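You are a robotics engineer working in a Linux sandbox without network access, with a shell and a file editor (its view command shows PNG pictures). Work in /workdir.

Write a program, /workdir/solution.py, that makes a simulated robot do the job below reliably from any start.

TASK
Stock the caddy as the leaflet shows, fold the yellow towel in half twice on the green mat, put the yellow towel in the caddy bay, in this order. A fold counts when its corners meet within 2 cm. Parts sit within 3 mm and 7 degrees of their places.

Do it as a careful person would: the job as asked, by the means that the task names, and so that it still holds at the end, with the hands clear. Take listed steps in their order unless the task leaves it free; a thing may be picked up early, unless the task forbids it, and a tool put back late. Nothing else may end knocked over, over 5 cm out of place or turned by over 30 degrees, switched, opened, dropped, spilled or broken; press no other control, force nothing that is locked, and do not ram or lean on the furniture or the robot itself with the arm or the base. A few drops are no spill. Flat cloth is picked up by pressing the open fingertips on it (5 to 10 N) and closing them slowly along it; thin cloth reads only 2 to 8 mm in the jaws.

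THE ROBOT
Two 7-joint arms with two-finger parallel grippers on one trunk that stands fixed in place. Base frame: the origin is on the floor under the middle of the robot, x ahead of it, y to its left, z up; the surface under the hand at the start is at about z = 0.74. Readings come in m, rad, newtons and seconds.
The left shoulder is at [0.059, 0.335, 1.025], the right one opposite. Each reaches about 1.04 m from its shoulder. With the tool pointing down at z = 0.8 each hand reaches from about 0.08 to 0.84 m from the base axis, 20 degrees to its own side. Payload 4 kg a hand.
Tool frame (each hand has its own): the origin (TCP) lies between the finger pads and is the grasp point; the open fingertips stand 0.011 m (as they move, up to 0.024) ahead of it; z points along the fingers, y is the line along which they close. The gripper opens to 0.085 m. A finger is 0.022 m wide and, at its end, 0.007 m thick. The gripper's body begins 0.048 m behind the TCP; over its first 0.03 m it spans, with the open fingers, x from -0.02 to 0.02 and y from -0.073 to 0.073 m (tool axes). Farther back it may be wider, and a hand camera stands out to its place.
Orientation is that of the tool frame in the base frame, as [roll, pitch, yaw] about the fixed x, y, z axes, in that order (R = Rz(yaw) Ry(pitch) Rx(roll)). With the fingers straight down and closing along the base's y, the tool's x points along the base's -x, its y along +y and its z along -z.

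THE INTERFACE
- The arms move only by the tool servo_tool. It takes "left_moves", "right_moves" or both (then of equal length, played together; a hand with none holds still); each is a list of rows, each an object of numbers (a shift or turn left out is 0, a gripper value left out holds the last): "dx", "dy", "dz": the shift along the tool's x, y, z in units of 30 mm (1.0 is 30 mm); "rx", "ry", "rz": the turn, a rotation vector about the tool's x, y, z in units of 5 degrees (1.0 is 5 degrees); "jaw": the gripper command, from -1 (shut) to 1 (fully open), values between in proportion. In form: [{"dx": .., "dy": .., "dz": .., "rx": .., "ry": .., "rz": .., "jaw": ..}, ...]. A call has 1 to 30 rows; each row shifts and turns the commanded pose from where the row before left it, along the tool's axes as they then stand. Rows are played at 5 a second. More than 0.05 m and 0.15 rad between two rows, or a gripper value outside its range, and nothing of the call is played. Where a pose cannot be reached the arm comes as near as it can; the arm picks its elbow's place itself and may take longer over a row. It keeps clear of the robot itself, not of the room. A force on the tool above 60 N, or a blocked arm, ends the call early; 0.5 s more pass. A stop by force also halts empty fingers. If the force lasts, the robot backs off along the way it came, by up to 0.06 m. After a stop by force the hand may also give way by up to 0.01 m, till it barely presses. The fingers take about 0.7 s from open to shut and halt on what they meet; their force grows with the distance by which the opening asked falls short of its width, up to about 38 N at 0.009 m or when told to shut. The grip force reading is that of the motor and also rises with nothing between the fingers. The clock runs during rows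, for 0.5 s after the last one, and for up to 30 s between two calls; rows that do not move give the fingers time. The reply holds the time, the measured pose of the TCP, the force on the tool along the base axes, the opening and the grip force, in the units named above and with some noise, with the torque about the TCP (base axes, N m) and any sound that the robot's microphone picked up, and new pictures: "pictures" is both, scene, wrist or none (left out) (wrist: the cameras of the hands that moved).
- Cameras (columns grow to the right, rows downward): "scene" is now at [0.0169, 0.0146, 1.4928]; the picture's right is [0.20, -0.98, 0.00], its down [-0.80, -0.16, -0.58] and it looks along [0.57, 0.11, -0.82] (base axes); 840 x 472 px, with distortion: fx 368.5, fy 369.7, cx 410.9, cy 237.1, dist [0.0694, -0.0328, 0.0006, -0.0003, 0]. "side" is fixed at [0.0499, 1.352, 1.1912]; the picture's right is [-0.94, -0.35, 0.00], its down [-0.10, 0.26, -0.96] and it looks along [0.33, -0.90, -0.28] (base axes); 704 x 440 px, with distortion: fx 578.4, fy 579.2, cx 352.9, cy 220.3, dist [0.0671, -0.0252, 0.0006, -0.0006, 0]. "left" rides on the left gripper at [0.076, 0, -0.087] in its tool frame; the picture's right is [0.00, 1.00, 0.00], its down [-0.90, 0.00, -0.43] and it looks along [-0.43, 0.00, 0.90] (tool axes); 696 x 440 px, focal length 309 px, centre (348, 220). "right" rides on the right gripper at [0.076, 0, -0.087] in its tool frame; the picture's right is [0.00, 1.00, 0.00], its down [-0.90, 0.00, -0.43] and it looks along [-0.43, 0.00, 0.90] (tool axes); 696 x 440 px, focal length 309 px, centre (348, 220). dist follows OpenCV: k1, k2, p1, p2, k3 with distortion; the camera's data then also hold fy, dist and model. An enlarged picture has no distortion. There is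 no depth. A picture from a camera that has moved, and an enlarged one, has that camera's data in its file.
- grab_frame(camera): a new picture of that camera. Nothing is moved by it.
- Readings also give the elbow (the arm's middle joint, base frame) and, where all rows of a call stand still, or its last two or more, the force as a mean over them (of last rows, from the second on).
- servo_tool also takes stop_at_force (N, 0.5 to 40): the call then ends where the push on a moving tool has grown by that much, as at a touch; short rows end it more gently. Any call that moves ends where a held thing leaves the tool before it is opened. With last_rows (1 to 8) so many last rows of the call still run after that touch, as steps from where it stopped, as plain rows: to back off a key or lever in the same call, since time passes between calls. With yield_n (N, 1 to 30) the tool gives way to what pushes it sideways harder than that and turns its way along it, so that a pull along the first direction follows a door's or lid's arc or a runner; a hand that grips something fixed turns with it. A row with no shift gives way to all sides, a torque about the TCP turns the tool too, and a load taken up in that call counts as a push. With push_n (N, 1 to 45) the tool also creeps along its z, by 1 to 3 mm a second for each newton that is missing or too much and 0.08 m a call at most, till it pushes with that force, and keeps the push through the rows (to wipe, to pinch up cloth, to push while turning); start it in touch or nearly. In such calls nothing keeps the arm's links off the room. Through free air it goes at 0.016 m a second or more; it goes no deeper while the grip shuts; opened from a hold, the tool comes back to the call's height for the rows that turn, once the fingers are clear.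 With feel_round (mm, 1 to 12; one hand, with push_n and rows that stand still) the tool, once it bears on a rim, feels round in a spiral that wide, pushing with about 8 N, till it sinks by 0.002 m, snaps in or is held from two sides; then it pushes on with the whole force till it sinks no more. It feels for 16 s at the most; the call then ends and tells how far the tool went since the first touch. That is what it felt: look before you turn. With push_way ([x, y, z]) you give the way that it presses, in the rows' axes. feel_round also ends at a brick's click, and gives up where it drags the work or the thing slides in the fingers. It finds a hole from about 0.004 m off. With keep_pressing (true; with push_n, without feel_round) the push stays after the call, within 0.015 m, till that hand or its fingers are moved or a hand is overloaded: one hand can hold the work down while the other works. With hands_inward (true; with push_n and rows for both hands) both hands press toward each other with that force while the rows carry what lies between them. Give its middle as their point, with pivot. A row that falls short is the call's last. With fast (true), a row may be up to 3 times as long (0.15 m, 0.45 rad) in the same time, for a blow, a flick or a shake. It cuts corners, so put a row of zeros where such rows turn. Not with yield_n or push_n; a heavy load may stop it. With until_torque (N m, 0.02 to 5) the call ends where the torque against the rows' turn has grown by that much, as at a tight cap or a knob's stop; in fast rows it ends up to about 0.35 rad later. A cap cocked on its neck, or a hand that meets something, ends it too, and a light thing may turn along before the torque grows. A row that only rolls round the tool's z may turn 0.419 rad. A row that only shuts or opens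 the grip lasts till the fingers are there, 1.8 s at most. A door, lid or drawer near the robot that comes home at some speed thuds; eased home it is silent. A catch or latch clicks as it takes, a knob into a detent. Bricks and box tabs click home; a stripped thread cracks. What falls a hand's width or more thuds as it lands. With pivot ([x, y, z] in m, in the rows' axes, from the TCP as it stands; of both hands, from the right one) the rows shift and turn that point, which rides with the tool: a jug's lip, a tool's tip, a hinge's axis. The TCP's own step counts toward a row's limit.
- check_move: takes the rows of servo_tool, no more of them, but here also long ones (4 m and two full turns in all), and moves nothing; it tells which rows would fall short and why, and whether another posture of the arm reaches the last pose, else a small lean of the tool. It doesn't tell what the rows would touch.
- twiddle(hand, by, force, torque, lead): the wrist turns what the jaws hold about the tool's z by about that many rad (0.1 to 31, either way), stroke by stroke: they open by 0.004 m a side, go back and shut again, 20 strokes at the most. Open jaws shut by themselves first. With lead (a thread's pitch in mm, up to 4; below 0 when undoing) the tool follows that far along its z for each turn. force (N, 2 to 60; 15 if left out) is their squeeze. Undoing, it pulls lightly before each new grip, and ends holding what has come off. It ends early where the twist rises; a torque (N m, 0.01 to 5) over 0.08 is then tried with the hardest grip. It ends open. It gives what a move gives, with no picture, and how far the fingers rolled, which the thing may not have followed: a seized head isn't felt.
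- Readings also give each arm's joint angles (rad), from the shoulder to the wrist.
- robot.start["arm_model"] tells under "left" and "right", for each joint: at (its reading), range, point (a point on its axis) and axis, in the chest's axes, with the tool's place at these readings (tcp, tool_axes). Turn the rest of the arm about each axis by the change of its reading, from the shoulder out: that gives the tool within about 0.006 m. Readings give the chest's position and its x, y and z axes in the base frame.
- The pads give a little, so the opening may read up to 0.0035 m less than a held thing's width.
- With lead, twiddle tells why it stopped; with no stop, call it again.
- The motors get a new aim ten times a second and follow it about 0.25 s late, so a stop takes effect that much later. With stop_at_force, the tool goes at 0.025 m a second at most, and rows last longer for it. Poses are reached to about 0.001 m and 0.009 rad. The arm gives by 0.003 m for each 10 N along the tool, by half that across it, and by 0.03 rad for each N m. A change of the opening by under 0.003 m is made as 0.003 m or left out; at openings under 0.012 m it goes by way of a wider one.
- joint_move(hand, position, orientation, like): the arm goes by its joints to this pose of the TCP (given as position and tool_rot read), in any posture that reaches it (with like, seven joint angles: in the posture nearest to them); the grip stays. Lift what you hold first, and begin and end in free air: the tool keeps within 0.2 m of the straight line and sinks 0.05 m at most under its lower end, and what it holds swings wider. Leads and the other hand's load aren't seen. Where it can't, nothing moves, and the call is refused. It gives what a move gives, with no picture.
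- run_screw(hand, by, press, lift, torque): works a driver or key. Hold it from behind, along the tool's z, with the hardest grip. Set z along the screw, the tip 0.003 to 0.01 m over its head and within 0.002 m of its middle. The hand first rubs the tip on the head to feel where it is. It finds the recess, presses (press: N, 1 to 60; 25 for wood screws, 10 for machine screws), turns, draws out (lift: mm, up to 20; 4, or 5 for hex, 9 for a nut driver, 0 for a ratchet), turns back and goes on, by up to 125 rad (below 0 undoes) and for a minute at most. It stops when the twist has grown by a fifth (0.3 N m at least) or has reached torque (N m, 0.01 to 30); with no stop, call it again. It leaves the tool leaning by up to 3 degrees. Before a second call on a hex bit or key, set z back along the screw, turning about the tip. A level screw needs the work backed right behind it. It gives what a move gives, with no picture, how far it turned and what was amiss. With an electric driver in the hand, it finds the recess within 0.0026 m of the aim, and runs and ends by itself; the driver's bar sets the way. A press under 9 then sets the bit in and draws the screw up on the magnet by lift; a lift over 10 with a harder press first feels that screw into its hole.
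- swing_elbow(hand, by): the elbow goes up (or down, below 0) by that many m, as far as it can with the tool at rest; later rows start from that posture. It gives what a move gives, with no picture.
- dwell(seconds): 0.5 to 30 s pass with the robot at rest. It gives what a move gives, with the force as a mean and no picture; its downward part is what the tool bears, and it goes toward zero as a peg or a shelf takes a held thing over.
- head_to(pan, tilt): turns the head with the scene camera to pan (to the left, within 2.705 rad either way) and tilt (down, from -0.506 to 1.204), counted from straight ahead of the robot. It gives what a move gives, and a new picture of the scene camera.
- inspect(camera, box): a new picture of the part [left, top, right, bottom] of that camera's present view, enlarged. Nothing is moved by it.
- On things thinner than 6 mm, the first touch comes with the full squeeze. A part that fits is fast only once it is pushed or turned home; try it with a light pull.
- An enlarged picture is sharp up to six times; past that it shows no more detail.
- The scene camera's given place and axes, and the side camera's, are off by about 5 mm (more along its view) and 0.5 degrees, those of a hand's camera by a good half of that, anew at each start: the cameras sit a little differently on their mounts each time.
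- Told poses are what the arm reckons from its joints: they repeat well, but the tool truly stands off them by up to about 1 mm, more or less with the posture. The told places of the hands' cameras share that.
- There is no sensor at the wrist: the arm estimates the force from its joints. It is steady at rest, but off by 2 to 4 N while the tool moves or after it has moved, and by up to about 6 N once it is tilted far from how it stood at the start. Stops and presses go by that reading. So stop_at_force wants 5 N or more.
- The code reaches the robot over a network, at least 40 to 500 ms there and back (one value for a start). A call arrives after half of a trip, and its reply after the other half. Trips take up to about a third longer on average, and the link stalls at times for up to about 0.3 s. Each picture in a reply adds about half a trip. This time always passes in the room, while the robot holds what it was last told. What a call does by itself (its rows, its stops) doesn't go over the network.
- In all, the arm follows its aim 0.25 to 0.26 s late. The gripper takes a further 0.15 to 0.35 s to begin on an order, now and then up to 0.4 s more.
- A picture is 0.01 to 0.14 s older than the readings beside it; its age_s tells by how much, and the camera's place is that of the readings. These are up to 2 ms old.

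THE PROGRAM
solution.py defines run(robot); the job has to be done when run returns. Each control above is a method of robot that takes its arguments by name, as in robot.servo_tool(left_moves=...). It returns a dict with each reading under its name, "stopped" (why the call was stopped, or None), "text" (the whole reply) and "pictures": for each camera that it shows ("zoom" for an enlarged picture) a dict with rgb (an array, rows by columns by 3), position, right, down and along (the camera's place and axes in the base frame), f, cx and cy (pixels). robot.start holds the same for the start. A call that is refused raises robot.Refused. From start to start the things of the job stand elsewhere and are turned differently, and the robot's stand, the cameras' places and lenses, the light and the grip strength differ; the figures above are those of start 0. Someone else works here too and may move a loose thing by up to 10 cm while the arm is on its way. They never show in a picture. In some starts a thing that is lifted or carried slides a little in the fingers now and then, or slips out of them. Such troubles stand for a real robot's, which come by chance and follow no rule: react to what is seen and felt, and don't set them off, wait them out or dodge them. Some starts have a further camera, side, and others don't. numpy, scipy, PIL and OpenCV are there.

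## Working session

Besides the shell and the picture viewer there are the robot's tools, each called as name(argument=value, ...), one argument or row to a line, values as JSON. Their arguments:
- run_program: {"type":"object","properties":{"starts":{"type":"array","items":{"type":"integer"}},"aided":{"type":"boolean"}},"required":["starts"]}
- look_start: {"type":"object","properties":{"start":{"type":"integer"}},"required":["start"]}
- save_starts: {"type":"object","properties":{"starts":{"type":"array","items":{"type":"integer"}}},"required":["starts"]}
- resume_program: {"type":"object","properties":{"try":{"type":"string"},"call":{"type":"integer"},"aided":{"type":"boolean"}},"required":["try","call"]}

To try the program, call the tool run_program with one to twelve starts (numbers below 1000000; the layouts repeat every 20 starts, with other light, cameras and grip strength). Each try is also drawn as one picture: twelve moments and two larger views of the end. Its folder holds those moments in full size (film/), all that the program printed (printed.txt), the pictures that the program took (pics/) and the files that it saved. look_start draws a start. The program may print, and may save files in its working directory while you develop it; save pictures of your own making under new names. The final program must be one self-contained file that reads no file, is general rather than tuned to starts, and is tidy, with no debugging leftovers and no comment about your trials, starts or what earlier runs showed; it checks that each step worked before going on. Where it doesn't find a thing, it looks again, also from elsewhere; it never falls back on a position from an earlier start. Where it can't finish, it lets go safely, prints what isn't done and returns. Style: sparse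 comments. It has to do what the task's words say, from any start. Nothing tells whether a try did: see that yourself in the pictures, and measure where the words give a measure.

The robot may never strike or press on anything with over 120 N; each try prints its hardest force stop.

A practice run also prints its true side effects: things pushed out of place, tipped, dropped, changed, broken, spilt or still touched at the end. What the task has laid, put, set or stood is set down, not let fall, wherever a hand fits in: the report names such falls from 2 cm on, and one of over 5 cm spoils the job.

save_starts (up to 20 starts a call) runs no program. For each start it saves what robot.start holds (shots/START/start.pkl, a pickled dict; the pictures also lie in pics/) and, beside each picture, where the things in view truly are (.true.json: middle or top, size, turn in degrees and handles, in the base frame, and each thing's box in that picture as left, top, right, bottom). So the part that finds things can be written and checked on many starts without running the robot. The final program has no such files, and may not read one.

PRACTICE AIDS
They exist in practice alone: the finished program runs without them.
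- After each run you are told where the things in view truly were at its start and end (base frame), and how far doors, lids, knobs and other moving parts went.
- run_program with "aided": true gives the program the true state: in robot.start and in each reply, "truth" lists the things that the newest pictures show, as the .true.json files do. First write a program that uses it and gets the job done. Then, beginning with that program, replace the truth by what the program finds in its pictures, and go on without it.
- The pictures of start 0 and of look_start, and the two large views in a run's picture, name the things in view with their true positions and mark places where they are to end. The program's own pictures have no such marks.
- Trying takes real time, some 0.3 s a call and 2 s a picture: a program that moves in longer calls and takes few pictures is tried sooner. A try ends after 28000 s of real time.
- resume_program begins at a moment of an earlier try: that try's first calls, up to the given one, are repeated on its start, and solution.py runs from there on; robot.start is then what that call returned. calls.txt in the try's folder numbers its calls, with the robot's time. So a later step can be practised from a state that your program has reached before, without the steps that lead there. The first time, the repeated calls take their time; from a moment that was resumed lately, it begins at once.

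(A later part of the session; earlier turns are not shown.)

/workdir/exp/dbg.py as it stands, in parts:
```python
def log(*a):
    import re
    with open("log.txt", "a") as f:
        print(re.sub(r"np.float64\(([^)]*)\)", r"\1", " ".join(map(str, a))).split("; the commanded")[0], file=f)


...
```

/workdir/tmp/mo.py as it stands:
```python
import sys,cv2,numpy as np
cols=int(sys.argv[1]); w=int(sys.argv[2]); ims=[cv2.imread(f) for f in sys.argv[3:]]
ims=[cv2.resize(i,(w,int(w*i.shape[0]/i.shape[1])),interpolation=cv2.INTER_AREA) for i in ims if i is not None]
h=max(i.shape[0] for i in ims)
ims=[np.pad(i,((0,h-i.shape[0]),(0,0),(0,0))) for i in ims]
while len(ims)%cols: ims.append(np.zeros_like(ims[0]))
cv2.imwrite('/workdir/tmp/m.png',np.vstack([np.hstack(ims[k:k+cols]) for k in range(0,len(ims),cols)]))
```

```bash
cd /workdir; cat > sm.sh <<'E'
#!/bin/bash
# sm.sh RUN : one line per round
for d in $(ls -d runs/$1_start* | sort -t t -k3 -n); do echo "## ${d##*start}"; grep -E "^===|pinched|LOST|UNFIN|NO TIP|NOT|gaps (fold|bay|end|now)|   best|ironed|half|strip|square|nudge" $d/log.txt | sed -e 's/^=== \([0-9]*\) [0-9.]* folds \([0-9]\) area/@\1 f\2/; s/ [0-9.]* \[\[.*//; s/ *pinched / /; s/0\.00\([0-9]\)/\1./g; s/, /,/g; s/   gaps /\n     /; s/box //; s/short //; s/stray //; s/ *ironed \(.\).*/I\1/; s/ *best [0-9.]* (array(\[\(.\).*\]),\(.\).*/ w\1\2/; s/ *best 0.090.*/S/; s/  */ /g' | tr '\n' ' ' | sed 's/@/\n/g; s/  */ /g' | sed -e '/^ *$/d' | cut -c1-${2:-400}; done
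E
./sm.sh 076
```

```text
## 8
0 f0 0.26 [143,231] [20,1,49,14] 25 [3.6] 
1 f0 0.33 [156,260] [67,21,29,2] 22 w1n [2.7,2.7] 
2 f0 0.82 [290,328] [14,9,3,1] 20 w1T [0.0,2.4] 
3 f0 0.82 [292,319] [12,11,18,2] 17 w1T [3.3,0.0] 
4 f0 0.88 [299,330] [23,4,20,5] 16 w1F [2.7,2.7] 
5 f0 1.01 [300,327] [3,8,4,8] 6 line [2.7,2.4] fold1 [((2,1),[-1,-10,19]),((3,0),[-2,5,1])] 
6 f1 0.54 [171,302] [5,6,2,3] 4 now [((2,1),[-11,-9,19]),((3,0),[-10,5,4])] half top [-9,-20] tip [-5,-3] half top [-13,0] tip [-4,-3] strip 2 nudge [20,4] 
7 f1 0.54 [171,302] [6,5,2,3] 5 now [((2,1),[-9,-3,15]),((3,0),[-10,5,4])] half top [-10,0] tip [-6,-4] half top [-13,0] tip [-4,-2] strip 2 nudge [4,-15] 
8 f1 0.54 [171,302] [7,5,2,2] 5 now [((2,1),[-9,-3,15]),((3,0),[-10,5,4])] half top [-10,0] tip [-6,-5] half top [-13,0] tip [-4,-2] strip 1 nudge [4,-15] 
9 f1 0.54 [171,302] [6,5,2,3] 5 now [((2,1),[-9,-3,15]),((3,0),[-10,5,4])] half top [-10,0] tip [-6,-5] half top [-11,-1] tip [-5,-1] strip 1 nudge [4,-15] 
10 f1 0.54 [171,302] [7,5,2,2] 5 now [((2,1),[-9,-3,15]),((3,0),[-10,5,4])] half top [-9,0] tip [-6,-5] half top [-12,1] tip [-4,-3] strip 7 nudge [2,-9] 
11 f1 0.54 [171,301] [5,5,3,3] 4 now [((2,1),[-10,-5,15]),((3,0),[-10,7,4])] half top [-10,-2] tip [-6,-1] half top [-13,0] tip [-4,-2] strip 2 [2.4,2.7] 
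12 f0 0.93 [302,307] [14,5,3,1] 11 Il Il 
13 f0 0.94 [301,311] [14,5,0,1] 11 Il 
14 f0 0.99 [301,333] [10,5,18,7] 14 w1T [2.1,2.4] 
15 f0 1.05 [303,331] [1,6,2,0] 4 line [2.4,2.4] fold1 [((2,1),[-2,-7,11]),((3,0),[-1,-1,4])] 
16 f1 0.55 [172,307] [3,5,3,1] 3 now [((2,1),[-12,-4,12]),((3,0),[-14,2,4])] half top [-13,-2] tip [-3,-2] half top [-15,0] tip [-3,-4] strip 2 nudge [3,-14] 
17 f1 0.55 [173,307] [2,3,3,1] 3 now [((2,1),[-16,-6,11]),((3,0),[-16,5,4])] half top [-17,-3] tip [-3,-2] half top [-17,-1] tip [-2,-2] strip 1 nudge [4,-15] 
18 f1 0.56 [174,307] [3,4,3,1] 4 now [((2,1),[-17,-6,10]),((3,0),[-16,6,4])] half top [-17,-3] tip [-3,-3] half top [-18,-2] tip [-3,-2] strip 1 nudge [4,-16] 
19 f1 0.56 [176,307] [3,4,4,2] 4 now [((2,1),[-19,-6,10]),((3,0),[-18,7,4])] half top [-19,-6] tip [-3,-2] half top [-20,-1] tip [-2,-2] strip 20 line [2.7,2.7] fold2 max 37 [(1,[0,0,1]),(2,[-3,29,2]),(3,[-2,27,3]),(0,[-4,-7,8])] 
20 f2 0.29 [156,179] [3,7,3,5] 4 now max 37 [(1,[0,0,1]),(2,[3,29,2]),(3,[2,27,3]),(0,[4,-7,8])] square [156,179] depth 1 square top [-1001,-13] tips 2 all 1001 tip [-4,-1] [2.4,2.4] 
21 f0 0.58 [201,355] [9,1,55,42] 31 end [((0,3),[-188,-174,1]),((1,2),[-51,-143,0])] 
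## 9
0 f0 0.28 [149,239] [48,15,48,6] 29 [2.9] 
1 f0 0.36 [162,268] [14,32,28,15] 21 w1n [3.9,1.6] LOST False [0.0,1.6] 
2 f0 0.32 [144,368] [8,126,24,18] 66 w1n [2.1,2.3] 
3 f0 0.90 [292,315] [1,15,22,35] 24 w1F [2.9,9.9] 
4 f0 1.01 [301,331] [9,32,3,4] 23 Il Il 
5 f0 0.99 [294,331] [10,29,2,6] 20 Il 
6 f0 0.99 [293,331] [8,30,1,7] 21 w-T [2.3,2.3] 
7 f0 0.72 [285,306] [62,12,4,1] 42 S [3.1] 
8 f0 0.42 [160,373] [8,68,31,7] 46 w-n [2.3,2.1] 
9 f0 0.71 [289,327] [61,1,16,11] 29 w-T [0.0,2.3] 
10 f0 0.73 [296,317] [66,2,17,2] 29 w-T [2.9,2.9] 
11 f0 1.00 [298,324] [3,5,16,2] 10 Il Il 
12 f0 1.00 [298,328] [1,1,16,2] 11 w-T [1.6,2.3] 
13 f0 1.01 [302,329] [2,6,4,5] 7 line [2.9,2.3] fold1 [((3,0),[-3,2,3]),((2,1),[3,13,1])] 
14 f1 0.53 [171,303] [10,8,2,1] 7 now [((0,3),[5,-4,8]),((1,2),[10,-16,5])] half top [-10,-1] tip [-11,-2] half top [-21,0] tip [-8,-1] strip 13 line [2.3,2.1] fold2 max 27 [(3,[0,0,1]),(0,[4,-4,2]),(1,[14,-22,8]),(2,[6,-9,20])] 
15 f2 0.27 [159,168] [2,6,6,3] 5 now max 27 [(3,[0,0,1]),(0,[-4,-4,2]),(1,[-14,-22,8]),(2,[-6,-9,20])] square [159,168] depth -1 square top [-6,-26] tips 2 all 27 tip [-2,-1] [2.3,2.3] LOST True [2.3,2.3] 
16 f0 0.39 [157,305] [57,2,13,17] 29 end [((3,0),[51,29,10]),((1,2),[-164,-121,12])] 
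## 10
0 f0 0.22 [140,207] [9,31,26,31] 23 [4.] 
1 f0 0.45 [178,335] [44,45,2,7] 26 w1n [3.2,2.] 
2 f0 0.52 [192,302] [18,3,4,8] 21 w1n [9.5,8.5] 
3 f0 0.81 [299,302] [13,39,1,6] 39 S [2.3] 
4 f0 0.42 [151,382] [28,146,0,1] 55 w-n [2.9,2.3] 
5 f0 0.42 [199,421] [3,0,4,22] 35 S [2.9] 
6 f0 0.31 [128,348] [20,34,2,7] 15 w-n [2.9,2.3] 
7 f0 0.89 [294,325] [4,3,8,1] 41 w-F [2.9,1.6] 
8 f0 1.01 [301,331] [4,4,0,10] 10 line [2.3,2.3] LOST True [2.3,2.3] 
9 f0 0.50 [157,338] [20,10,19,3] 14 w1n [7.2,2.3] 
10 f0 0.67 [265,322] [0,21,20,10] 30 w-n [2.,3.2] 
11 f0 0.98 [291,331] [4,13,1,10] 12 Il 
12 f0 0.98 [289,330] [4,10,3,10] 8 line [2.3,2.9] LOST True [2.3,2.9] 
13 f0 0.53 [159,335] [2,11,5,2] 15 w1n [2.3,5.9] LOST False [2.3,0.0] 
14 f0 0.41 [191,326] [3,70,1,32] 27 end [((3,2),[-279,67,1]),((1,0),[-22,65,9])] 
## 11
0 f0 0.27 [149,235] [25,25,26,49] 24 [3.5] 
1 f0 0.36 [153,347] [17,9,116,1] 50 w-n [3.2,2.3] 
2 f0 0.77 [290,317] [7,37,20,49] 36 w-F [2.9,2.3] 
3 f0 1.00 [291,332] [14,8,6,10] 10 Il Il 
4 f0 1.01 [298,333] [14,4,0,9] 13 line [2.9,2.3] fold1 [((0,1),[2,5,10]),((3,2),[-3,0,4])] 
5 f1 0.55 [157,336] [9,10,5,1] 7 now [((0,1),[-14,7,8]),((2,3),[9,-1,3])] half top [-16,0] tip [-6,-8] half top [-20,6] tip [-7,-11] strip 15 line [2.,2.] fold2 max 30 [(0,[0,0,1]),(1,[-4,-28,1]),(3,[7,-2,11]),(2,[1,-23,12])] 
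6 f2 0.28 [169,169] [11,2,1,5] 7 now max 30 [(0,[0,0,1]),(1,[4,-28,1]),(3,[-7,-2,11]),(2,[-1,-23,12])] square [169,169] depth -5 square top [-6,-26] tips 2 all 27 tip [-10,-7] [2.3,2.9] LOST True [2.3,2.9] 
7 f0 0.51 [164,360] [2,2,36,33] 22 w1n [2.3,2.3] 
8 f0 0.97 [297,329] [13,10,1,1] 11 Il Il Il 
9 f0 0.98 [298,329] [10,7,1,3] 7 line [2.9,3.2] fold1 [((3,2),[3,8,2]),((1,0),[-1,-4,1])] 
10 f1 0.53 [161,332] [10,14,2,4] 9 now [((3,2),[14,2,2]),((1,0),[-12,1,4])] half top [-9,-8] tip [-11,-2] half top [-12,0] tip [-9,-10] strip 12 line [2.,2.9] fold2 max 32 [(1,[0,0,9]),(3,[13,21,9]),(0,[3,0,11]),(2,[3,31,15])] 
11 f2 0.30 [177,182] [34,3,1,3] 26 now max 32 [(1,[0,0,9]),(3,[-13,21,9]),(0,[-3,0,11]),(2,[-3,31,15])] square [177,182] depth 9 square top [-22,-24] tips 2 all 34 tip [-4,-1] [3.5,3.2] LOST True [3.5,3.5] 
12 f0 0.47 [155,313] [7,8,26,10] 18 w1n [3.2,2.] 
13 f0 0.57 [213,340] [1,22,35,1] 38 w1n [2.3,3.2] LOST True [2.3,3.2] 
14 f0 0.77 [291,296] [1,23,13,0] 23 end [((2,3),[-229,-55,5]),((0,1),[190,65,7])] 
## 12
0 f0 0.32 [170,233] [24,10,21,39] 26 [3.2] 
1 f0 0.39 [161,292] [9,32,41,30] 28 w1n [2.5,2.5] 
2 f0 0.69 [266,294] [16,14,5,6] 12 w1n [2.9,2.9] 
3 f0 1.02 [300,328] [3,4,8,3] 11 line [2.5,2.5] fold1 [((2,1),[-2,-4,6]),((3,0),[0,2,2])] 
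4 f1 0.54 [170,304] [4,4,4,1] 5 now [((2,1),[-11,-1,5]),((3,0),[-14,5,3])] half top [-11,-2] tip [-4,0] half top [-16,0] tip [-2,-2] strip 11 line [2.5,2.2] fold2 max 19 [(1,[0,0,9]),(3,[-3,15,20]),(2,[0,1,24]),(0,[2,3,27])] 
5 f2 0.27 [155,169] [6,2,6,3] 5 now max 19 [(1,[0,0,9]),(3,[3,15,20]),(2,[0,1,24]),(0,[-2,3,27])] square [155,169] depth 1 square top [-5,-11] tips 2 all 13 tip [-1,-4] [0.0104,1.4] bay max 19 [(1,[0,0,4]),(3,[-5,-5,6]),(2,[-3,4,7]),(0,[12,-6,12])] square [153,170] depth -2 square top [-10,-14] tips 2 all 17 tip [-2,0] end max 19 [(1,[0,0,4]),(3,[-5,5,6]),(2,[4,3,7]),(0,[-6,-12,12])] 
## 13
0 f0 0.23 [143,202] [46,25,13,5] 21 [2.4] 
1 f0 0.58 [219,368] [44,11,7,13] 46 w1n [2.4,2.4] 
2 f0 0.94 [294,331] [8,25,4,20] 17 w1T [2.4,2.] 
3 f0 1.02 [302,329] [19,5,7,3] 14 Il 
4 f0 1.03 [303,330] [6,8,3,1] 6 line [2.,3.2] fold1 [((1,0),[-7,1,6]),((2,3),[-3,8,0])] 
5 f1 0.54 [159,335] [12,8,0,2] 9 now [((1,0),[-8,4,7]),((2,3),[-10,10,2])] half top [-13,-1] tip [-11,-7] half top [-12,-4] tip [-6,-2] strip 11 line [1.6,2.] fold2 max 42 [(0,[0,0,1]),(2,[-31,-15,1]),(3,[-23,-35,5]),(1,[-2,-1,9])] 
6 f2 0.30 [168,183] [21,4,4,3] 16 now max 42 [(0,[0,0,1]),(2,[31,-15,1]),(3,[23,-35,5]),(1,[2,-1,9])] square [168,183] depth 6 square top [-6,-32] tips 36 all 53 tip [-5,-21] [2.7,2.4] LOST True [2.7,2.4] 
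7 f0 0.54 [197,333] [4,2,41,3] 21 w1n [3.6,0.0] 
8 f0 0.53 [194,337] [3,2,47,3] 23 w-n [2.4,2.4] 
9 f0 0.55 [210,335] [14,3,32,4] 24 w-n [6.4,0.0] 
10 f0 0.52 [207,335] [2,1,39,5] 22 w1n [4.4,2.7] 
11 f0 0.52 [200,324] [10,2,25,11] 15 w1n [2.4,2.4] 
12 f0 0.79 [297,300] [11,21,12,6] 17 end [((0,3),[-91,158,37]),((1,2),[5,283,8])] 
## 14
0 f0 0.31 [170,230] [27,46,14,17] 29 [2.4] 
1 f0 0.48 [198,364] [34,1000,1,10] 58 w-n [1.6,2.8] 
2 f0 1.00 [301,329] [30,2,8,6] 22 Il 
3 f0 1.04 [302,333] [2,1,8,2] 5 line [2.,2.4] fold1 [((0,3),[-1,-3,19]),((1,2),[-2,0,4])] 
4 f1 0.55 [173,307] [7,11,3,1] 8 now [((0,3),[-12,3,13]),((2,1),[10,-1,1])] half top [-12,0] tip [-2,-9] half top [-19,2] tip [-9,-7] strip 6 nudge [3,-11] 
5 f1 0.56 [177,307] [3,11,5,3] 8 now [((0,3),[-17,0,11]),((1,2),[-13,6,0])] half top [-18,0] tip [-3,-3] half top [-25,-2] tip [-10,-6] strip 1 nudge [-5,13] 
6 f1 0.56 [175,308] [3,11,4,3] 7 now [((0,3),[-17,1,10]),((2,1),[6,-5,1])] half top [-18,0] tip [-3,-2] half top [-18,-1] tip [-10,-6] strip 1 nudge [4,-16] 
7 f1 0.58 [181,306] [3,10,6,3] 7 now [((0,3),[-24,1,12]),((2,1),[14,-8,1])] half top [-24,-1] tip [-3,-3] half top [-27,-5] tip [-10,-5] strip 1 nudge [-1,13] nudge [-8,14] 
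8 f1 0.55 [172,307] [5,12,3,1] 8 now [((0,3),[-15,2,10]),((1,2),[-3,0,1])] half top [-15,0] tip [-3,-7] half top [-14,0] tip [-10,-5] strip 1 nudge [4,-15] 
9 f1 0.57 [182,306] [3,11,6,5] 8 now [((0,3),[-22,1,10]),((1,2),[-12,7,0])] half top [-22,-1] tip [-3,-2] half top [-26,-2] tip [-10,-6] strip 1 [2.4,2.8] 
10 f0 0.94 [300,306] [3,5,11,5] 9 Ir Il 
11 f0 1.02 [301,330] [7,4,10,4] 12 line [2.8,2.] fold1 [((3,0),[0,3,5]),((2,1),[2,8,9])] 
12 f1 0.55 [175,306] [7,8,1,1] 6 now [((3,0),[-13,6,5]),((2,1),[-14,11,5])] half top [-14,1] tip [-5,-7] half top [-18,-3] tip [-9,0] strip 4 nudge [3,-13] 
13 f1 0.56 [179,305] [4,7,1,2] 5 now [((3,0),[-20,2,7]),((2,1),[-17,17,7])] half top [-19,-2] tip [-5,-1] half top [-22,-8] tip [-9,1] strip 1 nudge [-10,9] 
14 f1 0.56 [177,306] [4,7,1,2] 5 now [((3,0),[-19,3,7]),((2,1),[-12,11,6])] half top [-19,-1] tip [-5,-1] half top [-15,-6] tip [-9,3] strip 2 nudge [4,-14] 
15 f1 0.57 [182,304] [4,7,2,3] 5 now [((3,0),[-23,2,6]),((2,1),[-17,17,7])] half top [-23,-2] tip [-5,-1] half top [-23,-7] tip [-8,0] strip 27 nudge [-1,12] nudge [-10,10] 
16 f1 0.56 [177,306] [4,7,1,2] 6 now [((3,0),[-17,2,5]),((2,1),[-12,12,6])] half top [-17,-1] tip [-5,-2] half top [-17,-5] tip [-9,2] strip 20 line [2.8,2.8] fold2 max 35 [(0,[0,0,1]),(3,[-1,27,1]),(2,[0,29,9]),(1,[6,-2,19])] 
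17 f2 0.30 [157,184] [5,7,4,7] 5 now max 35 [(0,[0,0,1]),(3,[1,27,1]),(2,[0,29,9]),(1,[-6,-2,19])] square [157,184] depth 2 square top [-209,-25] tips 5 all 213 tip [-5,-4] [2.8,3.2] LOST True [2.8,3.2] 
18 f0 0.44 [176,297] [25,43,4,2] 30 w1n [2.4,2.8] 
19 f0 0.53 [181,316] [11,5,33,21] 20 w1n [2.4,3.2] 
20 f0 0.93 [302,310] [5,6,1,6] 18 end [((0,3),[266,-26,5]),((1,2),[296,3,20])] 
## 15
0 f0 0.27 [156,223] [53,36,9,7] 29 [4.] 
1 f0 0.34 [141,296] [14,31,30,22] 22 w-n [4.,2.3] 
2 f0 0.35 [137,290] [6,23,9,24] 19 w1n [7.3,1.7] 
3 f0 0.98 [296,331] [26,5,4,2] 22 Il Il 
4 f0 1.00 [295,330] [17,5,6,2] 13 Il 
5 f0 1.01 [297,329] [23,4,5,1] 18 w1T [2.6,2.] 
6 f0 1.01 [300,328] [2,22,5,4] 15 Il 
7 f0 1.03 [299,331] [3,11,3,3] 8 line [2.,2.3] fold1 [((0,1),[11,-9,26]),((3,2),[-2,1,2])] 
8 f1 0.53 [157,336] [10,8,2,2] 8 now [((0,1),[-25,4,25]),((3,2),[3,5,3])] half top [-26,6] tip [-4,-10] half top [-3,0] tip [-7,-6] strip 5 nudge [-9,13] 
9 f1 0.53 [157,338] [11,8,2,3] 8 now [((0,1),[-11,3,20]),((3,2),[3,5,3])] half top [-6,-2] tip [-5,-10] half top [-2,-5] tip [-8,0] strip 4 nudge [3,-13] 
10 f1 0.53 [157,338] [11,8,2,3] 8 now [((0,1),[-11,3,20]),((3,2),[3,5,3])] half top [-7,0] tip [-4,-11] half top [-5,1] tip [-8,-5] strip 4 nudge [3,-13] 
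11 f1 0.53 [157,338] [11,8,2,3] 8 now [((0,1),[-11,3,20]),((3,2),[3,5,3])] half top [-6,-2] tip [-5,-10] half top [-2,-5] tip [-8,-1] strip 4 nudge [3,-13] 
12 f1 0.53 [157,338] [11,8,2,3] 8 now [((0,1),[-11,3,20]),((3,2),[3,5,3])] half top [-6,-2] tip [-5,-10] half top [-4,1] tip [-7,-6] strip 3 nudge [3,-13] 
13 f1 0.53 [157,336] [11,7,2,3] 8 now [((0,1),[-10,3,19]),((3,2),[3,5,3])] half top [-7,-2] tip [-4,-11] half top [-4,0] tip [-7,-5] strip 4 [2.6,2.6] 
14 f0 0.94 [271,331] [2,4,7,1] 4 Il Il 
15 f0 1.04 [299,331] [4,7,1,6] 5 line [2.6,2.6] fold1 [((0,1),[-18,-13,4]),((2,3),[2,12,3])] 
16 f1 0.56 [164,343] [18,7,3,3] 13 now [((0,1),[28,-20,6]),((2,3),[-13,15,0])] half top [-28,-7] tip [-7,-18] half top [-15,-8] tip [-7,-2] strip 23 nudge [3,18] 
17 f1 0.56 [164,343] [16,7,2,5] 12 now [((0,1),[24,-19,6]),((2,3),[-13,15,0])] half top [-25,-4] tip [-7,-16] half top [-16,-7] tip [-7,-2] strip 1 nudge [0,14] 
18 f1 0.56 [164,342] [16,8,3,5] 12 now [((0,1),[24,-19,6]),((2,3),[-13,15,0])] half top [-25,-3] tip [-6,-16] half top [-15,-8] tip [-7,-3] strip 22 nudge [0,14] 
19 f1 0.55 [162,343] [17,7,2,4] 13 now [((0,1),[19,-18,5]),((2,3),[-13,15,0])] half top [-18,-3] tip [-6,-17] half top [-13,-17] tip [-7,-3] strip 18 nudge [-17,-1] 
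20 f1 0.55 [162,343] [17,7,2,4] 13 now [((0,1),[19,-18,5]),((2,3),[-10,14,0])] half top [-18,-4] tip [-7,-17] half top [-12,-10] tip [-6,-2] strip 1 nudge [3,-16] 
21 f1 0.56 [163,340] [13,8,2,6] 10 now [((0,1),[21,-16,4]),((2,3),[-10,16,0])] half top [-21,-4] tip [-6,-13] half top [-11,-14] tip [-8,-1] strip 21 [2.6,2.] 
22 f0 0.90 [275,332] [5,7,3,3] 20 end [((0,1),[-241,0,2]),((2,3),[229,7,2])] 
## 16
0 f0 0.26 [175,189] [86,9,8,2] 34 [4.3] 
1 f0 0.50 [188,369] [36,13,11,12] 44 w1n [3.1,2.] 
2 f0 0.89 [270,334] [5,13,5,15] 30 w1F [2.3,1.6] 
3 f0 1.00 [305,328] [6,11,0,0] 17 Il 
4 f0 1.01 [304,329] [6,12,1,0] 18 w1T [2.3,2.3] 
5 f0 1.04 [303,331] [4,5,3,4] 6 line [2.,2.3] fold1 [((0,1),[2,-4,9]),((3,2),[1,2,8])] 
6 f1 0.55 [160,334] [8,9,0,2] 7 now [((0,1),[-15,1,7]),((3,2),[-12,5,7])] half top [-22,-1] tip [-7,-5] half top [-14,-2] tip [-7,-1] strip 14 nudge [-1,11] 
7 f1 0.55 [160,334] [7,9,1,2] 6 now [((0,1),[-15,1,6]),((3,2),[-12,5,7])] half top [-22,0] tip [-7,-5] half top [-15,0] tip [-7,-1] strip 14 line [2.,2.] fold2 max 29 [(1,[0,0,4]),(3,[1,7,19]),(0,[4,-5,21]),(2,[8,2,32])] 
8 f2 0.28 [160,172] [11,5,3,9] 8 now max 29 [(1,[0,0,4]),(3,[-1,7,19]),(0,[-4,-5,21]),(2,[-8,2,32])] square [160,172] depth 3 square top [-6,-8] tips 9 all 11 tip [-7,-10] [3.9,2.7] bay max 29 [(1,[0,0,6]),(3,[-1,12,12]),(0,[-1,18,13]),(2,[16,19,21])] square [155,169] depth -4 square top [-14,-5] tips 2 all 15 tip [-2,-2] end max 29 [(1,[0,0,6]),(3,[12,1,12]),(0,[18,1,13]),(2,[19,-16,21])] 
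## 17
0 f0 0.26 [165,200] [63,2,8,16] 24 [3.5] 
1 f0 0.50 [181,355] [24,12,91,12] 40 w1n [2.,2.7] 
2 f0 0.80 [285,328] [33,4,3,5] 18 w1T [2.7,1.5] 
3 f0 0.37 [175,305] [4,34,11,33] 21 w1n [0.0,2.] 
4 f0 0.37 [175,307] [6,25,15,25] 16 w1n [2.5,2.] 
5 f0 0.55 [224,429] [26,8,2,20] 36 w1n [2.7,2.7] 
6 f0 1.01 [302,328] [5,9,7,4] 7 line [2.7,2.7] fold1 [((0,3),[-2,-13,1]),((1,2),[-1,-11,1])] 
7 f1 0.53 [174,305] [8,14,1,2] 10 now [((0,3),[-17,-4,2]),((1,2),[-12,-9,7])] half top [-24,-15] tip [-9,-4] half top [-18,12] tip [-8,-12] strip 12 nudge [11,16] nudge [10,10] 
8 f1 0.53 [173,301] [8,11,1,2] 9 now [((0,3),[-17,-3,2]),((1,2),[-6,-4,12])] half top [-14,-20] tip [-8,-5] half top [-17,6] tip [-7,-11] strip 12 nudge [19,8] 
9 f1 0.53 [173,302] [10,12,0,2] 8 now [((0,3),[-16,1,2]),((1,2),[-7,-5,6])] half top [-19,-11] tip [-8,-6] half top [-13,6] tip [-7,-10] strip 10 nudge [8,10] 
10 f1 0.53 [173,301] [9,11,1,2] 8 now [((0,3),[-15,1,2]),((1,2),[-7,-5,6])] half top [-18,-12] tip [-9,-6] half top [-14,6] tip [-7,-11] strip 10 nudge [9,10] 
11 f1 0.53 [173,301] [10,12,1,2] 8 now [((0,3),[-16,1,2]),((1,2),[-7,-5,6])] half top [-19,-11] tip [-8,-5] half top [-13,6] tip [-7,-12] strip 10 nudge [8,11] 
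12 f1 0.53 [173,301] [9,11,0,2] 8 now [((0,3),[-15,2,2]),((1,2),[-7,-5,6])] half top [-18,-11] tip [-8,-7] half top [-13,6] tip [-7,-11] strip 10 [2.5,2.7] 
13 f0 0.95 [299,308] [7,10,3,1] 8 Il 
14 f0 0.95 [299,307] [5,10,1,1] 7 w1T [2.5,2.7] 
15 f0 1.04 [302,332] [1,4,3,15] 11 line [2.5,2.5] fold1 [((0,3),[-2,-1,0]),((1,2),[-15,-15,1])] 
16 f1 0.53 [170,307] [5,15,2,2] 12 now [((0,3),[-3,-5,2]),((1,2),[-2,-19,7])] half top [-1,-4] tip [-5,-3] half top [-22,21] tip [-5,-23] strip 5 nudge [7,-9] nudge [18,16] 
17 f1 0.53 [170,306] [5,14,1,1] 12 now [((0,3),[-3,-5,2]),((1,2),[-2,-19,7])] half top [-1,-4] tip [-5,-3] half top [-21,22] tip [-4,-24] strip 5 nudge [7,-9] nudge [19,16] 
18 f1 0.53 [170,306] [6,14,2,2] 12 now [((0,3),[-3,-5,2]),((1,2),[-2,-19,7])] half top [-2,-4] tip [-5,-4] half top [-22,22] tip [-4,-23] strip 5 nudge [18,16] 
19 f1 0.53 [170,306] [5,14,1,1] 11 now [((0,3),[-3,-5,2]),((1,2),[-2,-19,7])] half top [-1,-4] tip [-5,-4] half top [-21,22] tip [-4,-23] strip 5 nudge [19,16] 
20 f1 0.53 [170,307] [6,14,1,2] 12 now [((0,3),[-3,-5,2]),((1,2),[-2,-19,7])] half top [-1,-4] tip [-6,-3] half top [-22,22] tip [-4,-23] strip 5 nudge [7,-9] nudge [19,16] 
21 f1 0.53 [170,306] [6,15,2,2] 12 now [((0,3),[-3,-5,2]),((1,2),[-2,-19,7])] half top [-1,-5] tip [-5,-3] half top [-22,24] tip [-4,-24] strip 5 [2.5,2.5] 
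22 f0 0.95 [302,310] [0,4,12,6] 10 end [((0,3),[271,-4,2]),((1,2),[276,-6,5])] 
## 18
0 f0 0.21 [128,212] [58,23,14,6] 24 [4.4] 
1 f0 0.22 [140,212] [6,15,24,18] 22 w1n [5.3,2.4] LOST False [0.0,2.4] 
2 f0 0.32 [133,346] [29,1,34,25] 24 w1n [3.3,2.] 
3 f0 0.65 [248,292] [11,13,4,8] 28 w1n [7.9,2.4] 
4 f0 0.88 [290,326] [2,22,8,3] 29 w1F [1.5,2.4] 
5 f0 1.02 [300,335] [1,8,2,0] 8 line [2.4,2.4] fold1 [((1,0),[-1,2,1]),((2,3),[0,3,2])] 
6 f1 0.55 [157,335] [9,6,3,1] 6 now [((1,0),[-12,7,1]),((2,3),[-14,7,4])] half top [-14,1] tip [-3,-11] half top [-17,-1] tip [-4,-2] strip 14 line [3.3,2.] fold2 max 37 [(0,[0,0,2]),(1,[4,6,3]),(2,[9,-26,5]),(3,[16,-29,7])] 
7 f2 0.29 [171,174] [7,26,2,6] 21 now max 37 [(0,[0,0,2]),(1,[-4,6,3]),(2,[-9,-26,5]),(3,[-16,-29,7])] square [171,174] depth 2 square top [-41,-29] tips 9 all 53 tip [-7,-4] [2.,3.5] LOST True [2.,3.5] 
8 f0 0.47 [165,342] [4,33,13,8] 20 w1n [2.4,3.5] 
9 f0 0.53 [190,337] [14,4,18,2] 18 w1n [2.4,2.4] 
10 f0 0.98 [301,329] [1,4,6,31] 22 Il Il 
11 f0 1.01 [300,328] [2,5,7,10] 7 Ir 
12 f0 0.63 [244,308] [18,7,3,14] 13 w-n [0.0,0.0] 
13 f0 0.62 [206,319] [6,14,10,3] 12 w1n [2.9,2.4] 
14 f0 1.02 [297,333] [13,7,5,7] 9 end [((0,1),[18,-269,16]),((3,2),[30,-286,9])] 
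## 19
0 f0 0.27 [146,225] [14,36,29,20] 26 [2.3] 
1 f0 0.46 [173,368] [7,24,9,23] 42 w-n [2.9,2.3] 
2 f0 1.01 [299,331] [5,3,5,7] 9 line [2.3,2.3] fold1 [((2,3),[2,7,2]),((1,0),[-31,6,8])] 
3 f1 0.55 [164,340] [13,15,2,1] 10 now [((2,3),[-13,15,0]),((1,0),[30,3,9])] half top [-10,-1] tip [4,-16] half top [-3,-7] tip [-7,-14] strip 1 nudge [3,-16] 
4 f1 0.53 [157,337] [10,16,4,1] 14 now [((3,2),[14,-11,1]),((1,0),[25,9,11])] half top [-13,1] tip [1,-12] half top [-2,-11] tip [-2,-19] strip 1 nudge [-9,-11] 
5 f1 0.54 [155,337] [10,11,4,1] 9 now [((3,2),[14,-12,1]),((1,0),[22,4,9])] half top [-13,0] tip [0,-12] half top [-1,-9] tip [-2,-11] strip 1 nudge [-7,-12] 
6 f1 0.53 [155,337] [10,11,4,1] 9 now [((3,2),[14,-12,1]),((1,0),[21,3,8])] half top [-13,0] tip [0,-12] half top [-1,-8] tip [-3,-10] strip 1 nudge [-5,-11] 
7 f1 0.54 [155,337] [10,10,4,1] 8 now [((3,2),[14,-12,1]),((1,0),[21,3,8])] half top [-13,0] tip [0,-12] half top [-2,-6] tip [-2,-12] strip 1 nudge [4,-15] 
8 f1 0.54 [155,338] [10,11,4,1] 9 now [((3,2),[14,-12,1]),((1,0),[21,3,8])] half top [-12,-1] tip [-1,-13] half top [-1,-8] tip [-2,-10] strip 1 [2.3,2.3] 
9 f0 0.94 [274,331] [4,5,2,2] 4 Il Il 
10 f0 1.03 [299,329] [5,5,4,5] 4 line [2.3,2.3] fold1 [((3,2),[-5,2,8]),((0,1),[-2,4,0])] 
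11 f1 0.54 [157,336] [8,10,2,1] 7 now [((3,2),[-7,5,9]),((1,0),[11,-6,4])] half top [-7,-1] tip [-3,-10] half top [-12,-3] tip [-10,-2] strip 10 line [2.3,2.] fold2 max 33 [(2,[0,0,1]),(0,[-26,-11,3]),(1,[-14,-12,5]),(3,[3,5,5])] 
12 f2 0.29 [165,183] [16,3,2,5] 13 now max 33 [(2,[0,0,1]),(0,[26,-11,3]),(1,[14,-12,5]),(3,[-3,5,5])] square [165,183] depth 8 square top [-10,-13] tips 34 all 34 tip [-6,-16] [2.3,2.] 
13 f0 0.55 [195,320] [1,2,22,26] 19 w1n [1.6,2.] 
14 f0 0.40 [202,305] [1,51,22,11] 26 w1n [2.3,0.0104] 
15 f0 0.51 [274,295] [6,4,10,4] 30 w1n [9.2,1.6] 
16 f0 0.73 [292,294] [28,5,3,1] 17 end [((1,2),[-266,-59,0]),((3,0),[145,22,1])] 
```

```bash
cd /workdir && for s in 8 9 11 12 13 14 16 18 19; do echo "## $s"; grep -B7 "gaps fold2" runs/076_start$s/log.txt | grep -E "aims|down|hanging|fold2" | cut -c1-215; done; ls runs/076_start16/*.jpg runs/076_start12/*.jpg | xargs -n1 basename | tr '\n' ' '; ls runs/076_start16/pics | grep -E "zoom.png|side.png" | tail -4;  ls runs/076_start12/pics | grep -E "zoom.png|side.png" | tail -4
```

```text
## 8
   aims {'left': [(-147, -18), (139, -18), (150, -1), (-150, 1)], 'right': [(-149, 134), (137, 134), (148, 151), (-152, 153)]} [(-1.34, 0.0), (-1.34, -0.15)]
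   down [1.7, 3.2] [6.2, 6.9] [0.0, -0.15]
   hanging [[522, 272, 31], [561, 279, 37], [530, 310, 31], [532, 304, 31]]
   gaps fold2 max 37 [(1, [0, 0, 1]), (2, [-3, 29, 2]), (3, [-2, 27, 3]), (0, [-4, -7, 8])]
## 9
   aims {'left': [(151, -17), (-136, -23), (-150, -9), (148, -11)], 'right': [(149, 131), (-139, 124), (-152, 138), (146, 136)]} [(-1.33, 0.0), (-1.33, -0.2)]
   down [1.7, 3.5] [8.5, 9.2] [0.0, -0.2]
   hanging [[520, 159, 33], [492, 136, 45], [500, 151, 30], [525, 165, 32]]
   gaps fold2 max 27 [(3, [0, 0, 1]), (0, [4, -4, 2]), (1, [14, -22, 8]), (2, [6, -9, 20])]
## 11
   aims {'left': [(162, -4), (166, -20), (-161, -16), (-160, -7)], 'right': [(160, 123), (163, 108), (-163, 112), (-162, 121)]} [(-1.32, 0.0), (-1.32, -0.45)]
   down [1.1, 6.0] [5.8, 6.8] [0.0, -0.45]
   hanging [[519, 250, 35], [561, 224, 31], [490, 223, 33], [485, 237, 39]]
   gaps fold2 max 30 [(0, [0, 0, 1]), (1, [-4, -28, 1]), (3, [7, -2, 11]), (2, [1, -23, 12])]
   aims {'left': [(-161, -19), (-159, -7), (167, -16), (162, -29)], 'right': [(-160, 109), (-158, 121), (168, 112), (163, 99)]} [(-1.31, 0.0), (-1.31, -0.45)]
   down [1.1, 6.2] [7.1, 8.1] [0.0, -0.45]
   hanging [[500, 240, 40], [523, 240, 34], [520, 268, 36], [525, 254, 37]]
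   gaps fold2 max 32 [(1, [0, 0, 9]), (3, [13, 21, 9]), (0, [3, 0, 11]), (2, [3, 31, 15])]
## 12
   aims {'left': [(-147, -20), (146, -18), (150, -7), (-149, -6)], 'right': [(-146, 127), (148, 130), (151, 141), (-147, 142)]} [(-1.34, 0.0), (-1.34, -0.3)]
   down [1.4, 4.0] [6.9, 6.7] [0.0, -0.3]
   hanging [[503, 190, 38], [528, 190, 33], [511, 194, 31], [512, 201, 33]]
   gaps fold2 max 19 [(1, [0, 0, 9]), (3, [-3, 15, 20]), (2, [0, 1, 24]), (0, [2, 3, 27])]
## 13
   aims {'left': [(162, -20), (160, -11), (-169, -12), (-162, -24)], 'right': [(161, 111), (160, 120), (-170, 119), (-162, 107)]} [(-1.32, 0.0), (-1.32, -0.45)]
   down [2.0, 7.2] [7.9, 6.9] [0.0, -0.45]
   hanging [[585, 308, 47], [556, 299, 46], [567, 280, 16], [558, 266, 33]]
   gaps fold2 max 42 [(0, [0, 0, 1]), (2, [-31, -15, 1]), (3, [-23, -35, 5]), (1, [-2, -1, 9])]
## 14
   aims {'left': [(145, -20), (-141, -20), (-150, -5), (148, -3)], 'right': [(146, 130), (-141, 131), (-150, 145), (148, 147)]} [(-1.31, 0.0), (-1.31, -0.15)]
   down [1.4, 3.8] [7.8, 6.1] [0.0, -0.15]
   hanging [[548, 190, 32], [500, 180, 44], [517, 210, 30], [530, 219, 33]]
   gaps fold2 max 35 [(0, [0, 0, 1]), (3, [-1, 27, 1]), (2, [0, 29, 9]), (1, [6, -2, 19])]
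## 16
   aims {'left': [(163, -5), (161, -19), (-164, -19), (-166, -6)], 'right': [(160, 124), (158, 109), (-167, 109), (-169, 122)]} [(-1.34, 0.0), (-1.34, -0.45)]
   down [1.0, 6.7] [7.6, 6.6] [0.0, -0.45]
   hanging [[542, 273, 33], [576, 274, 39], [527, 273, 37], [546, 282, 31]]
   gaps fold2 max 29 [(1, [0, 0, 4]), (3, [1, 7, 19]), (0, [4, -5, 21]), (2, [8, 2, 32])]
## 18
   aims {'left': [(165, -15), (161, -2), (-166, -7), (-162, -22)], 'right': [(162, 116), (158, 130), (-169, 124), (-165, 109)]} [(-1.34, 0.0), (-1.34, -0.45)]
   down [1.5, 6.4] [5.3, 10.2] [0.0, -0.45]
   hanging [[531, 171, 28], [530, 176, 30], [523, 139, 31], [515, 136, 44]]
   gaps fold2 max 37 [(0, [0, 0, 2]), (1, [4, 6, 3]), (2, [9, -26, 5]), (3, [16, -29, 7])]
## 19
   aims {'left': [(-166, -13), (-163, -26), (164, -18), (160, -10)], 'right': [(-168, 121), (-165, 109), (162, 117), (158, 125)]} [(-1.35, 0.0), (-1.35, -0.45)]
   down [1.8, 6.6] [6.5, 7.9] [0.0, -0.45]
   hanging [[523, 241, 17], [515, 241, 30], [538, 262, 51], [510, 254, 47]]
   gaps fold2 max 33 [(2, [0, 0, 1]), (0, [-26, -11, 3]), (1, [-14, -12, 5]), (3, [3, 5, 5])]
hang04.jpg it00.jpg it01.jpg it02.jpg it03.jpg it04.jpg it05.jpg it99.jpg ly04_01.jpg ly04_02.jpg ly04_03.jpg ly05_04.jpg ly05_05.jpg hang07.jpg it00.jpg it01.jpg it02.jpg it03.jpg it04.jpg it05.jpg it06.jpg it07.jpg it08.jpg it99.jpg ly06_01.jpg ly06_02.jpg ly06_03.jpg ly07_04.jpg ly07_05.jpg ly07_06.jpg ly08_07.jpg ly08_08.jpg 142_zoom.png
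143_zoom.png
163_zoom.png
180_zoom.png
107_zoom.png
108_zoom.png
128_zoom.png
145_zoom.png
```

```bash
cd /workdir/runs && python3 ../tmp/mo.py 4 420 076_start12/it05.jpg 076_start12/pics/128_zoom.png 076_start12/it99.jpg 076_start12/pics/145_zoom.png 076_start16/it08.jpg 076_start16/pics/163_zoom.png 076_start16/it99.jpg 076_start16/pics/180_zoom.png 076_start8/it20.jpg 076_start11/it06.jpg 076_start13/it06.jpg 076_start18/it07.jpg
```

```text
(no output)
```

View /workdir/tmp/m.png

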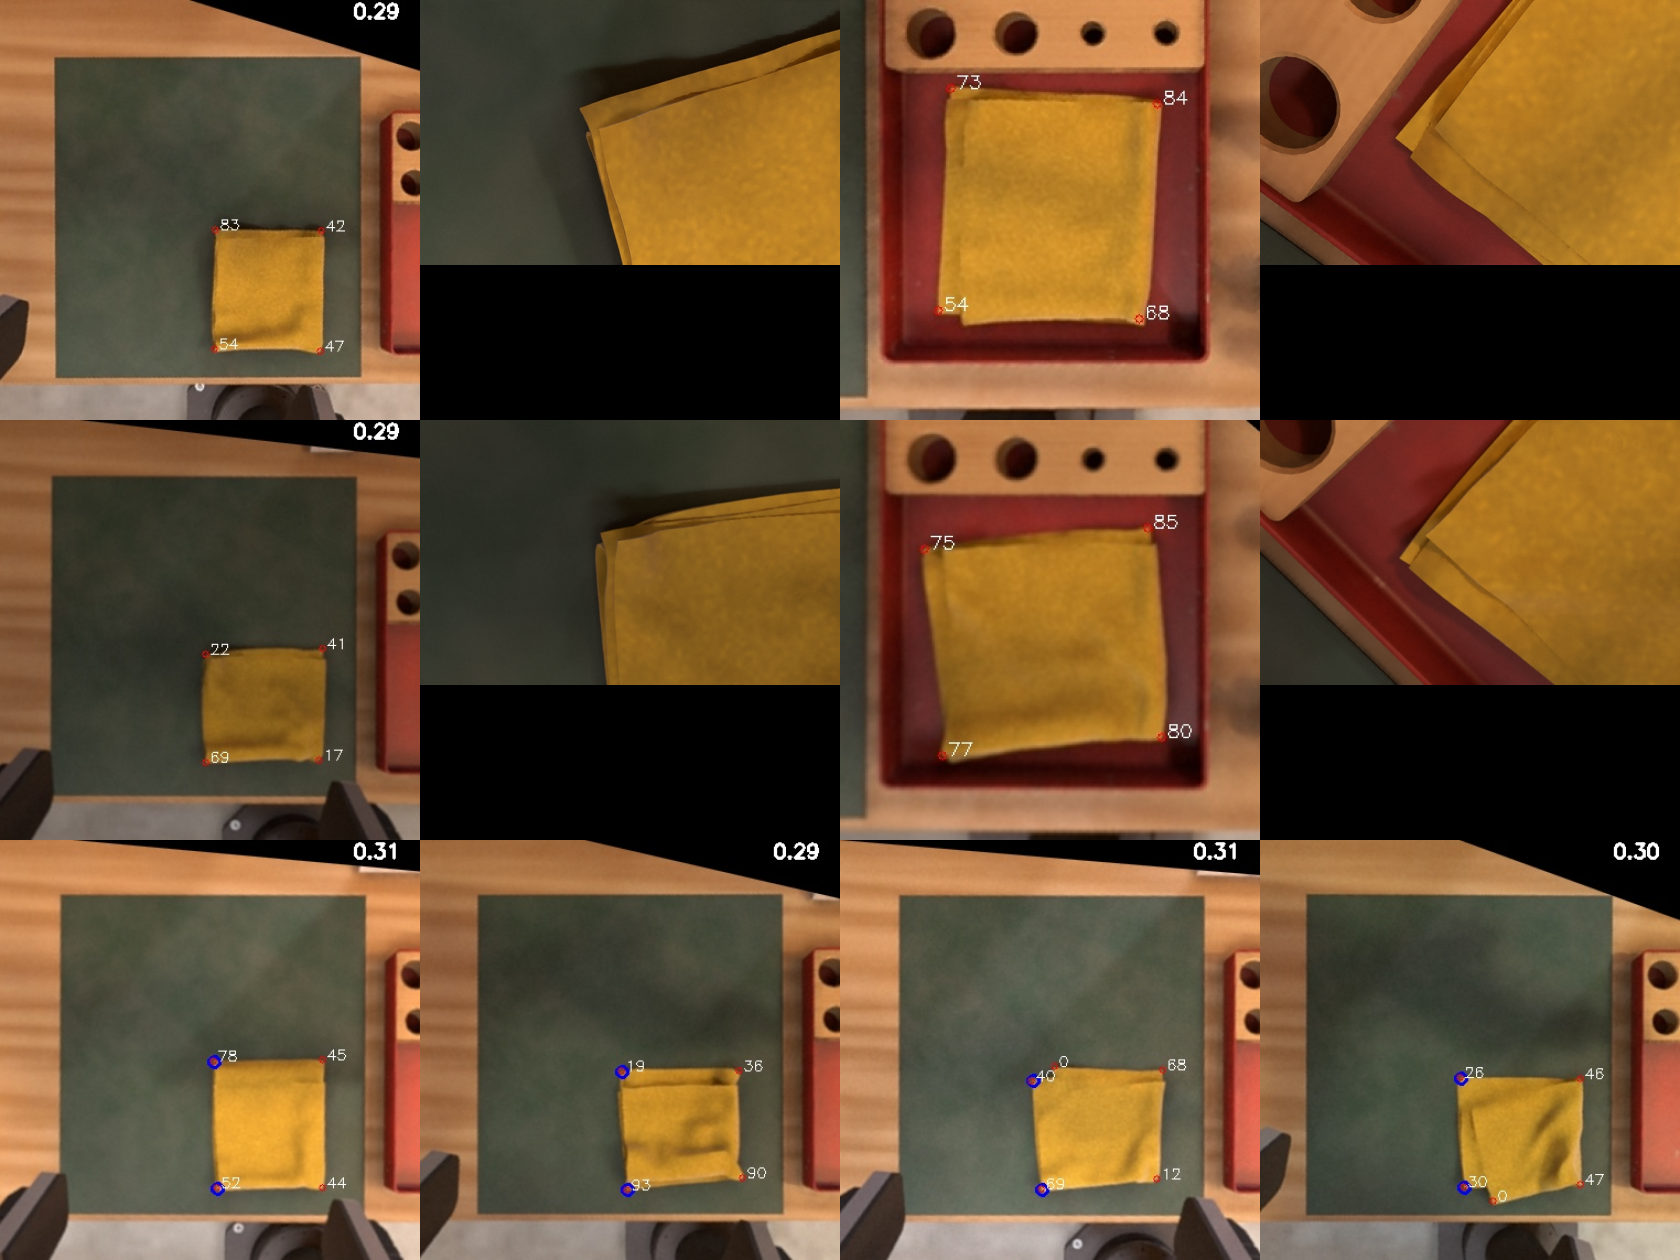

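```bash
cd /workdir && for s in 8 15 17 16; do echo "## $s"; grep -E -A1 "nudge" runs/076_start$s/log.txt | grep -v "^--" | tr '\n' ' ' | sed 's/   nudge/\n/g' | cut -c1-70 | head -12; echo; done; for s in 10 9 11; do echo "## $s";  grep -B4 "LOST True" runs/076_start$s/log.txt | cut -c1-330 | head -12; done
```

```text
## 8

 [20, 4]    dragged [(7.6, 0.3)] 
 [4, -15]    dragged [(7.9, 2.2)] 
 [4, -15]    dragged [(9.1, 1.2)] 
 [4, -15]    dragged [(8.8, 0.8)] 
 [2, -9]    dragged [(8.7, 2.5)] 
 [3, -14]    dragged [(8.0, 0.5)] 
 [4, -15]    dragged [(10.0, 0.8)] 
 [4, -16]    dragged [(6.2, 1.8)] 

## 15

 [-9, 13]    dragged [(3.6, 0.1)] 
 [3, -13]    dragged [(6.6, 0.4)] 
 [3, -13]    dragged [(6.7, -0.6)] 
 [3, -13]    dragged [(4.2, -0.2)] 
 [3, -13]    dragged [(2.4, 1.7)] 
 [3, 18]    dragged [(3.1, 1.9)] 
 [0, 14]    dragged [(3.8, 0.8)] 
 [0, 14]    dragged [(3.0, 3.5)] 
 [-17, -1]    dragged [(8.8, 0.2)] 
 [3, -16]    dragged [(3.5, 1.4)] 

## 17

 [11, 16]    dragged [(8.1, -0.4)] 
 [10, 10]    dragged [(8.5, 1.5)] 
 [19, 8]    dragged [(5.3, 1.3)] 
 [8, 10]    dragged [(8.4, 1.7)] 
 [9, 10]    dragged [(9.5, 1.1)] 
 [8, 11]    dragged [(6.8, 1.5)] 
 [7, -9]    dragged [(7.9, -0.3)] 
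 [18, 16]    dragged [(8.3, -0.3)] 
 [7, -9]    dragged [(8.2, 0.9)] 
 [19, 16]    dragged [(11.0, 1.2)] 
 [18, 16]    dragged [(8.5, 1.7)] 

## 16

 [-1, 11]    dragged [(6.2, 1.5)] 

## 10
   aims {'left': [(-147, -305), (147, -295), (142, 23), (-136, 4)], 'right': [(-149, -20), (146, -10), (140, 308), (-137, 288)]} [(-1.54, 0.0), (-1.54, 0.0)]
   down [1.4, 1.5] [7.8, 7.1] [0.0, 0.0]
   pinched line [0.0023, 0.0023]
      > 340.2 left hand out of reach, approached as far as the arm can: row 12 (row 12: the arm would meet the other arm; short by 0.004 m and 0.07 rad)
LOST True [0.0023, 0.0023]
--
   aims {'left': [(-135, -302), (133, -296), (138, 22), (-144, 6)], 'right': [(-135, -20), (132, -13), (137, 305), (-145, 289)]} [(-1.53, 0.0), (-1.53, 0.0)]
   down [1.5, 1.7] [6.6, 7.4] [0.0, 0.0]
   pinched line [0.0023, 0.0029]
      > 470.1 stopped in row 12 (left hand): the arm was blocked (arm near the other arm)
LOST True [0.0023, 0.0029]
## 9
   square [159, 168] depth -1
   square top [-6, -26] tips 2 all 27 tip [-2, -1]
   down [4.4, 4.6] [7.5, 2.9] [0.0, -0.15]
   pinched [0.0023, 0.0023]
LOST True [0.0023, 0.0023]
## 11
   square [169, 169] depth -5
   square top [-6, -26] tips 2 all 27 tip [-10, -7]
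   down [3.7, 4.3] [7.6, 6.5] [0.0, -0.15]
   pinched [0.0023, 0.0029]
LOST True [0.0023, 0.0029]
--
   square [177, 182] depth 9
   square top [-22, -24] tips 2 all 34 tip [-4, -1]
   down [4.3, 5.5] [5.9, 6.8] [0.05, -0.2]
   pinched [0.0035, 0.0032]
LOST True [0.0035, 0.0035]
--
```

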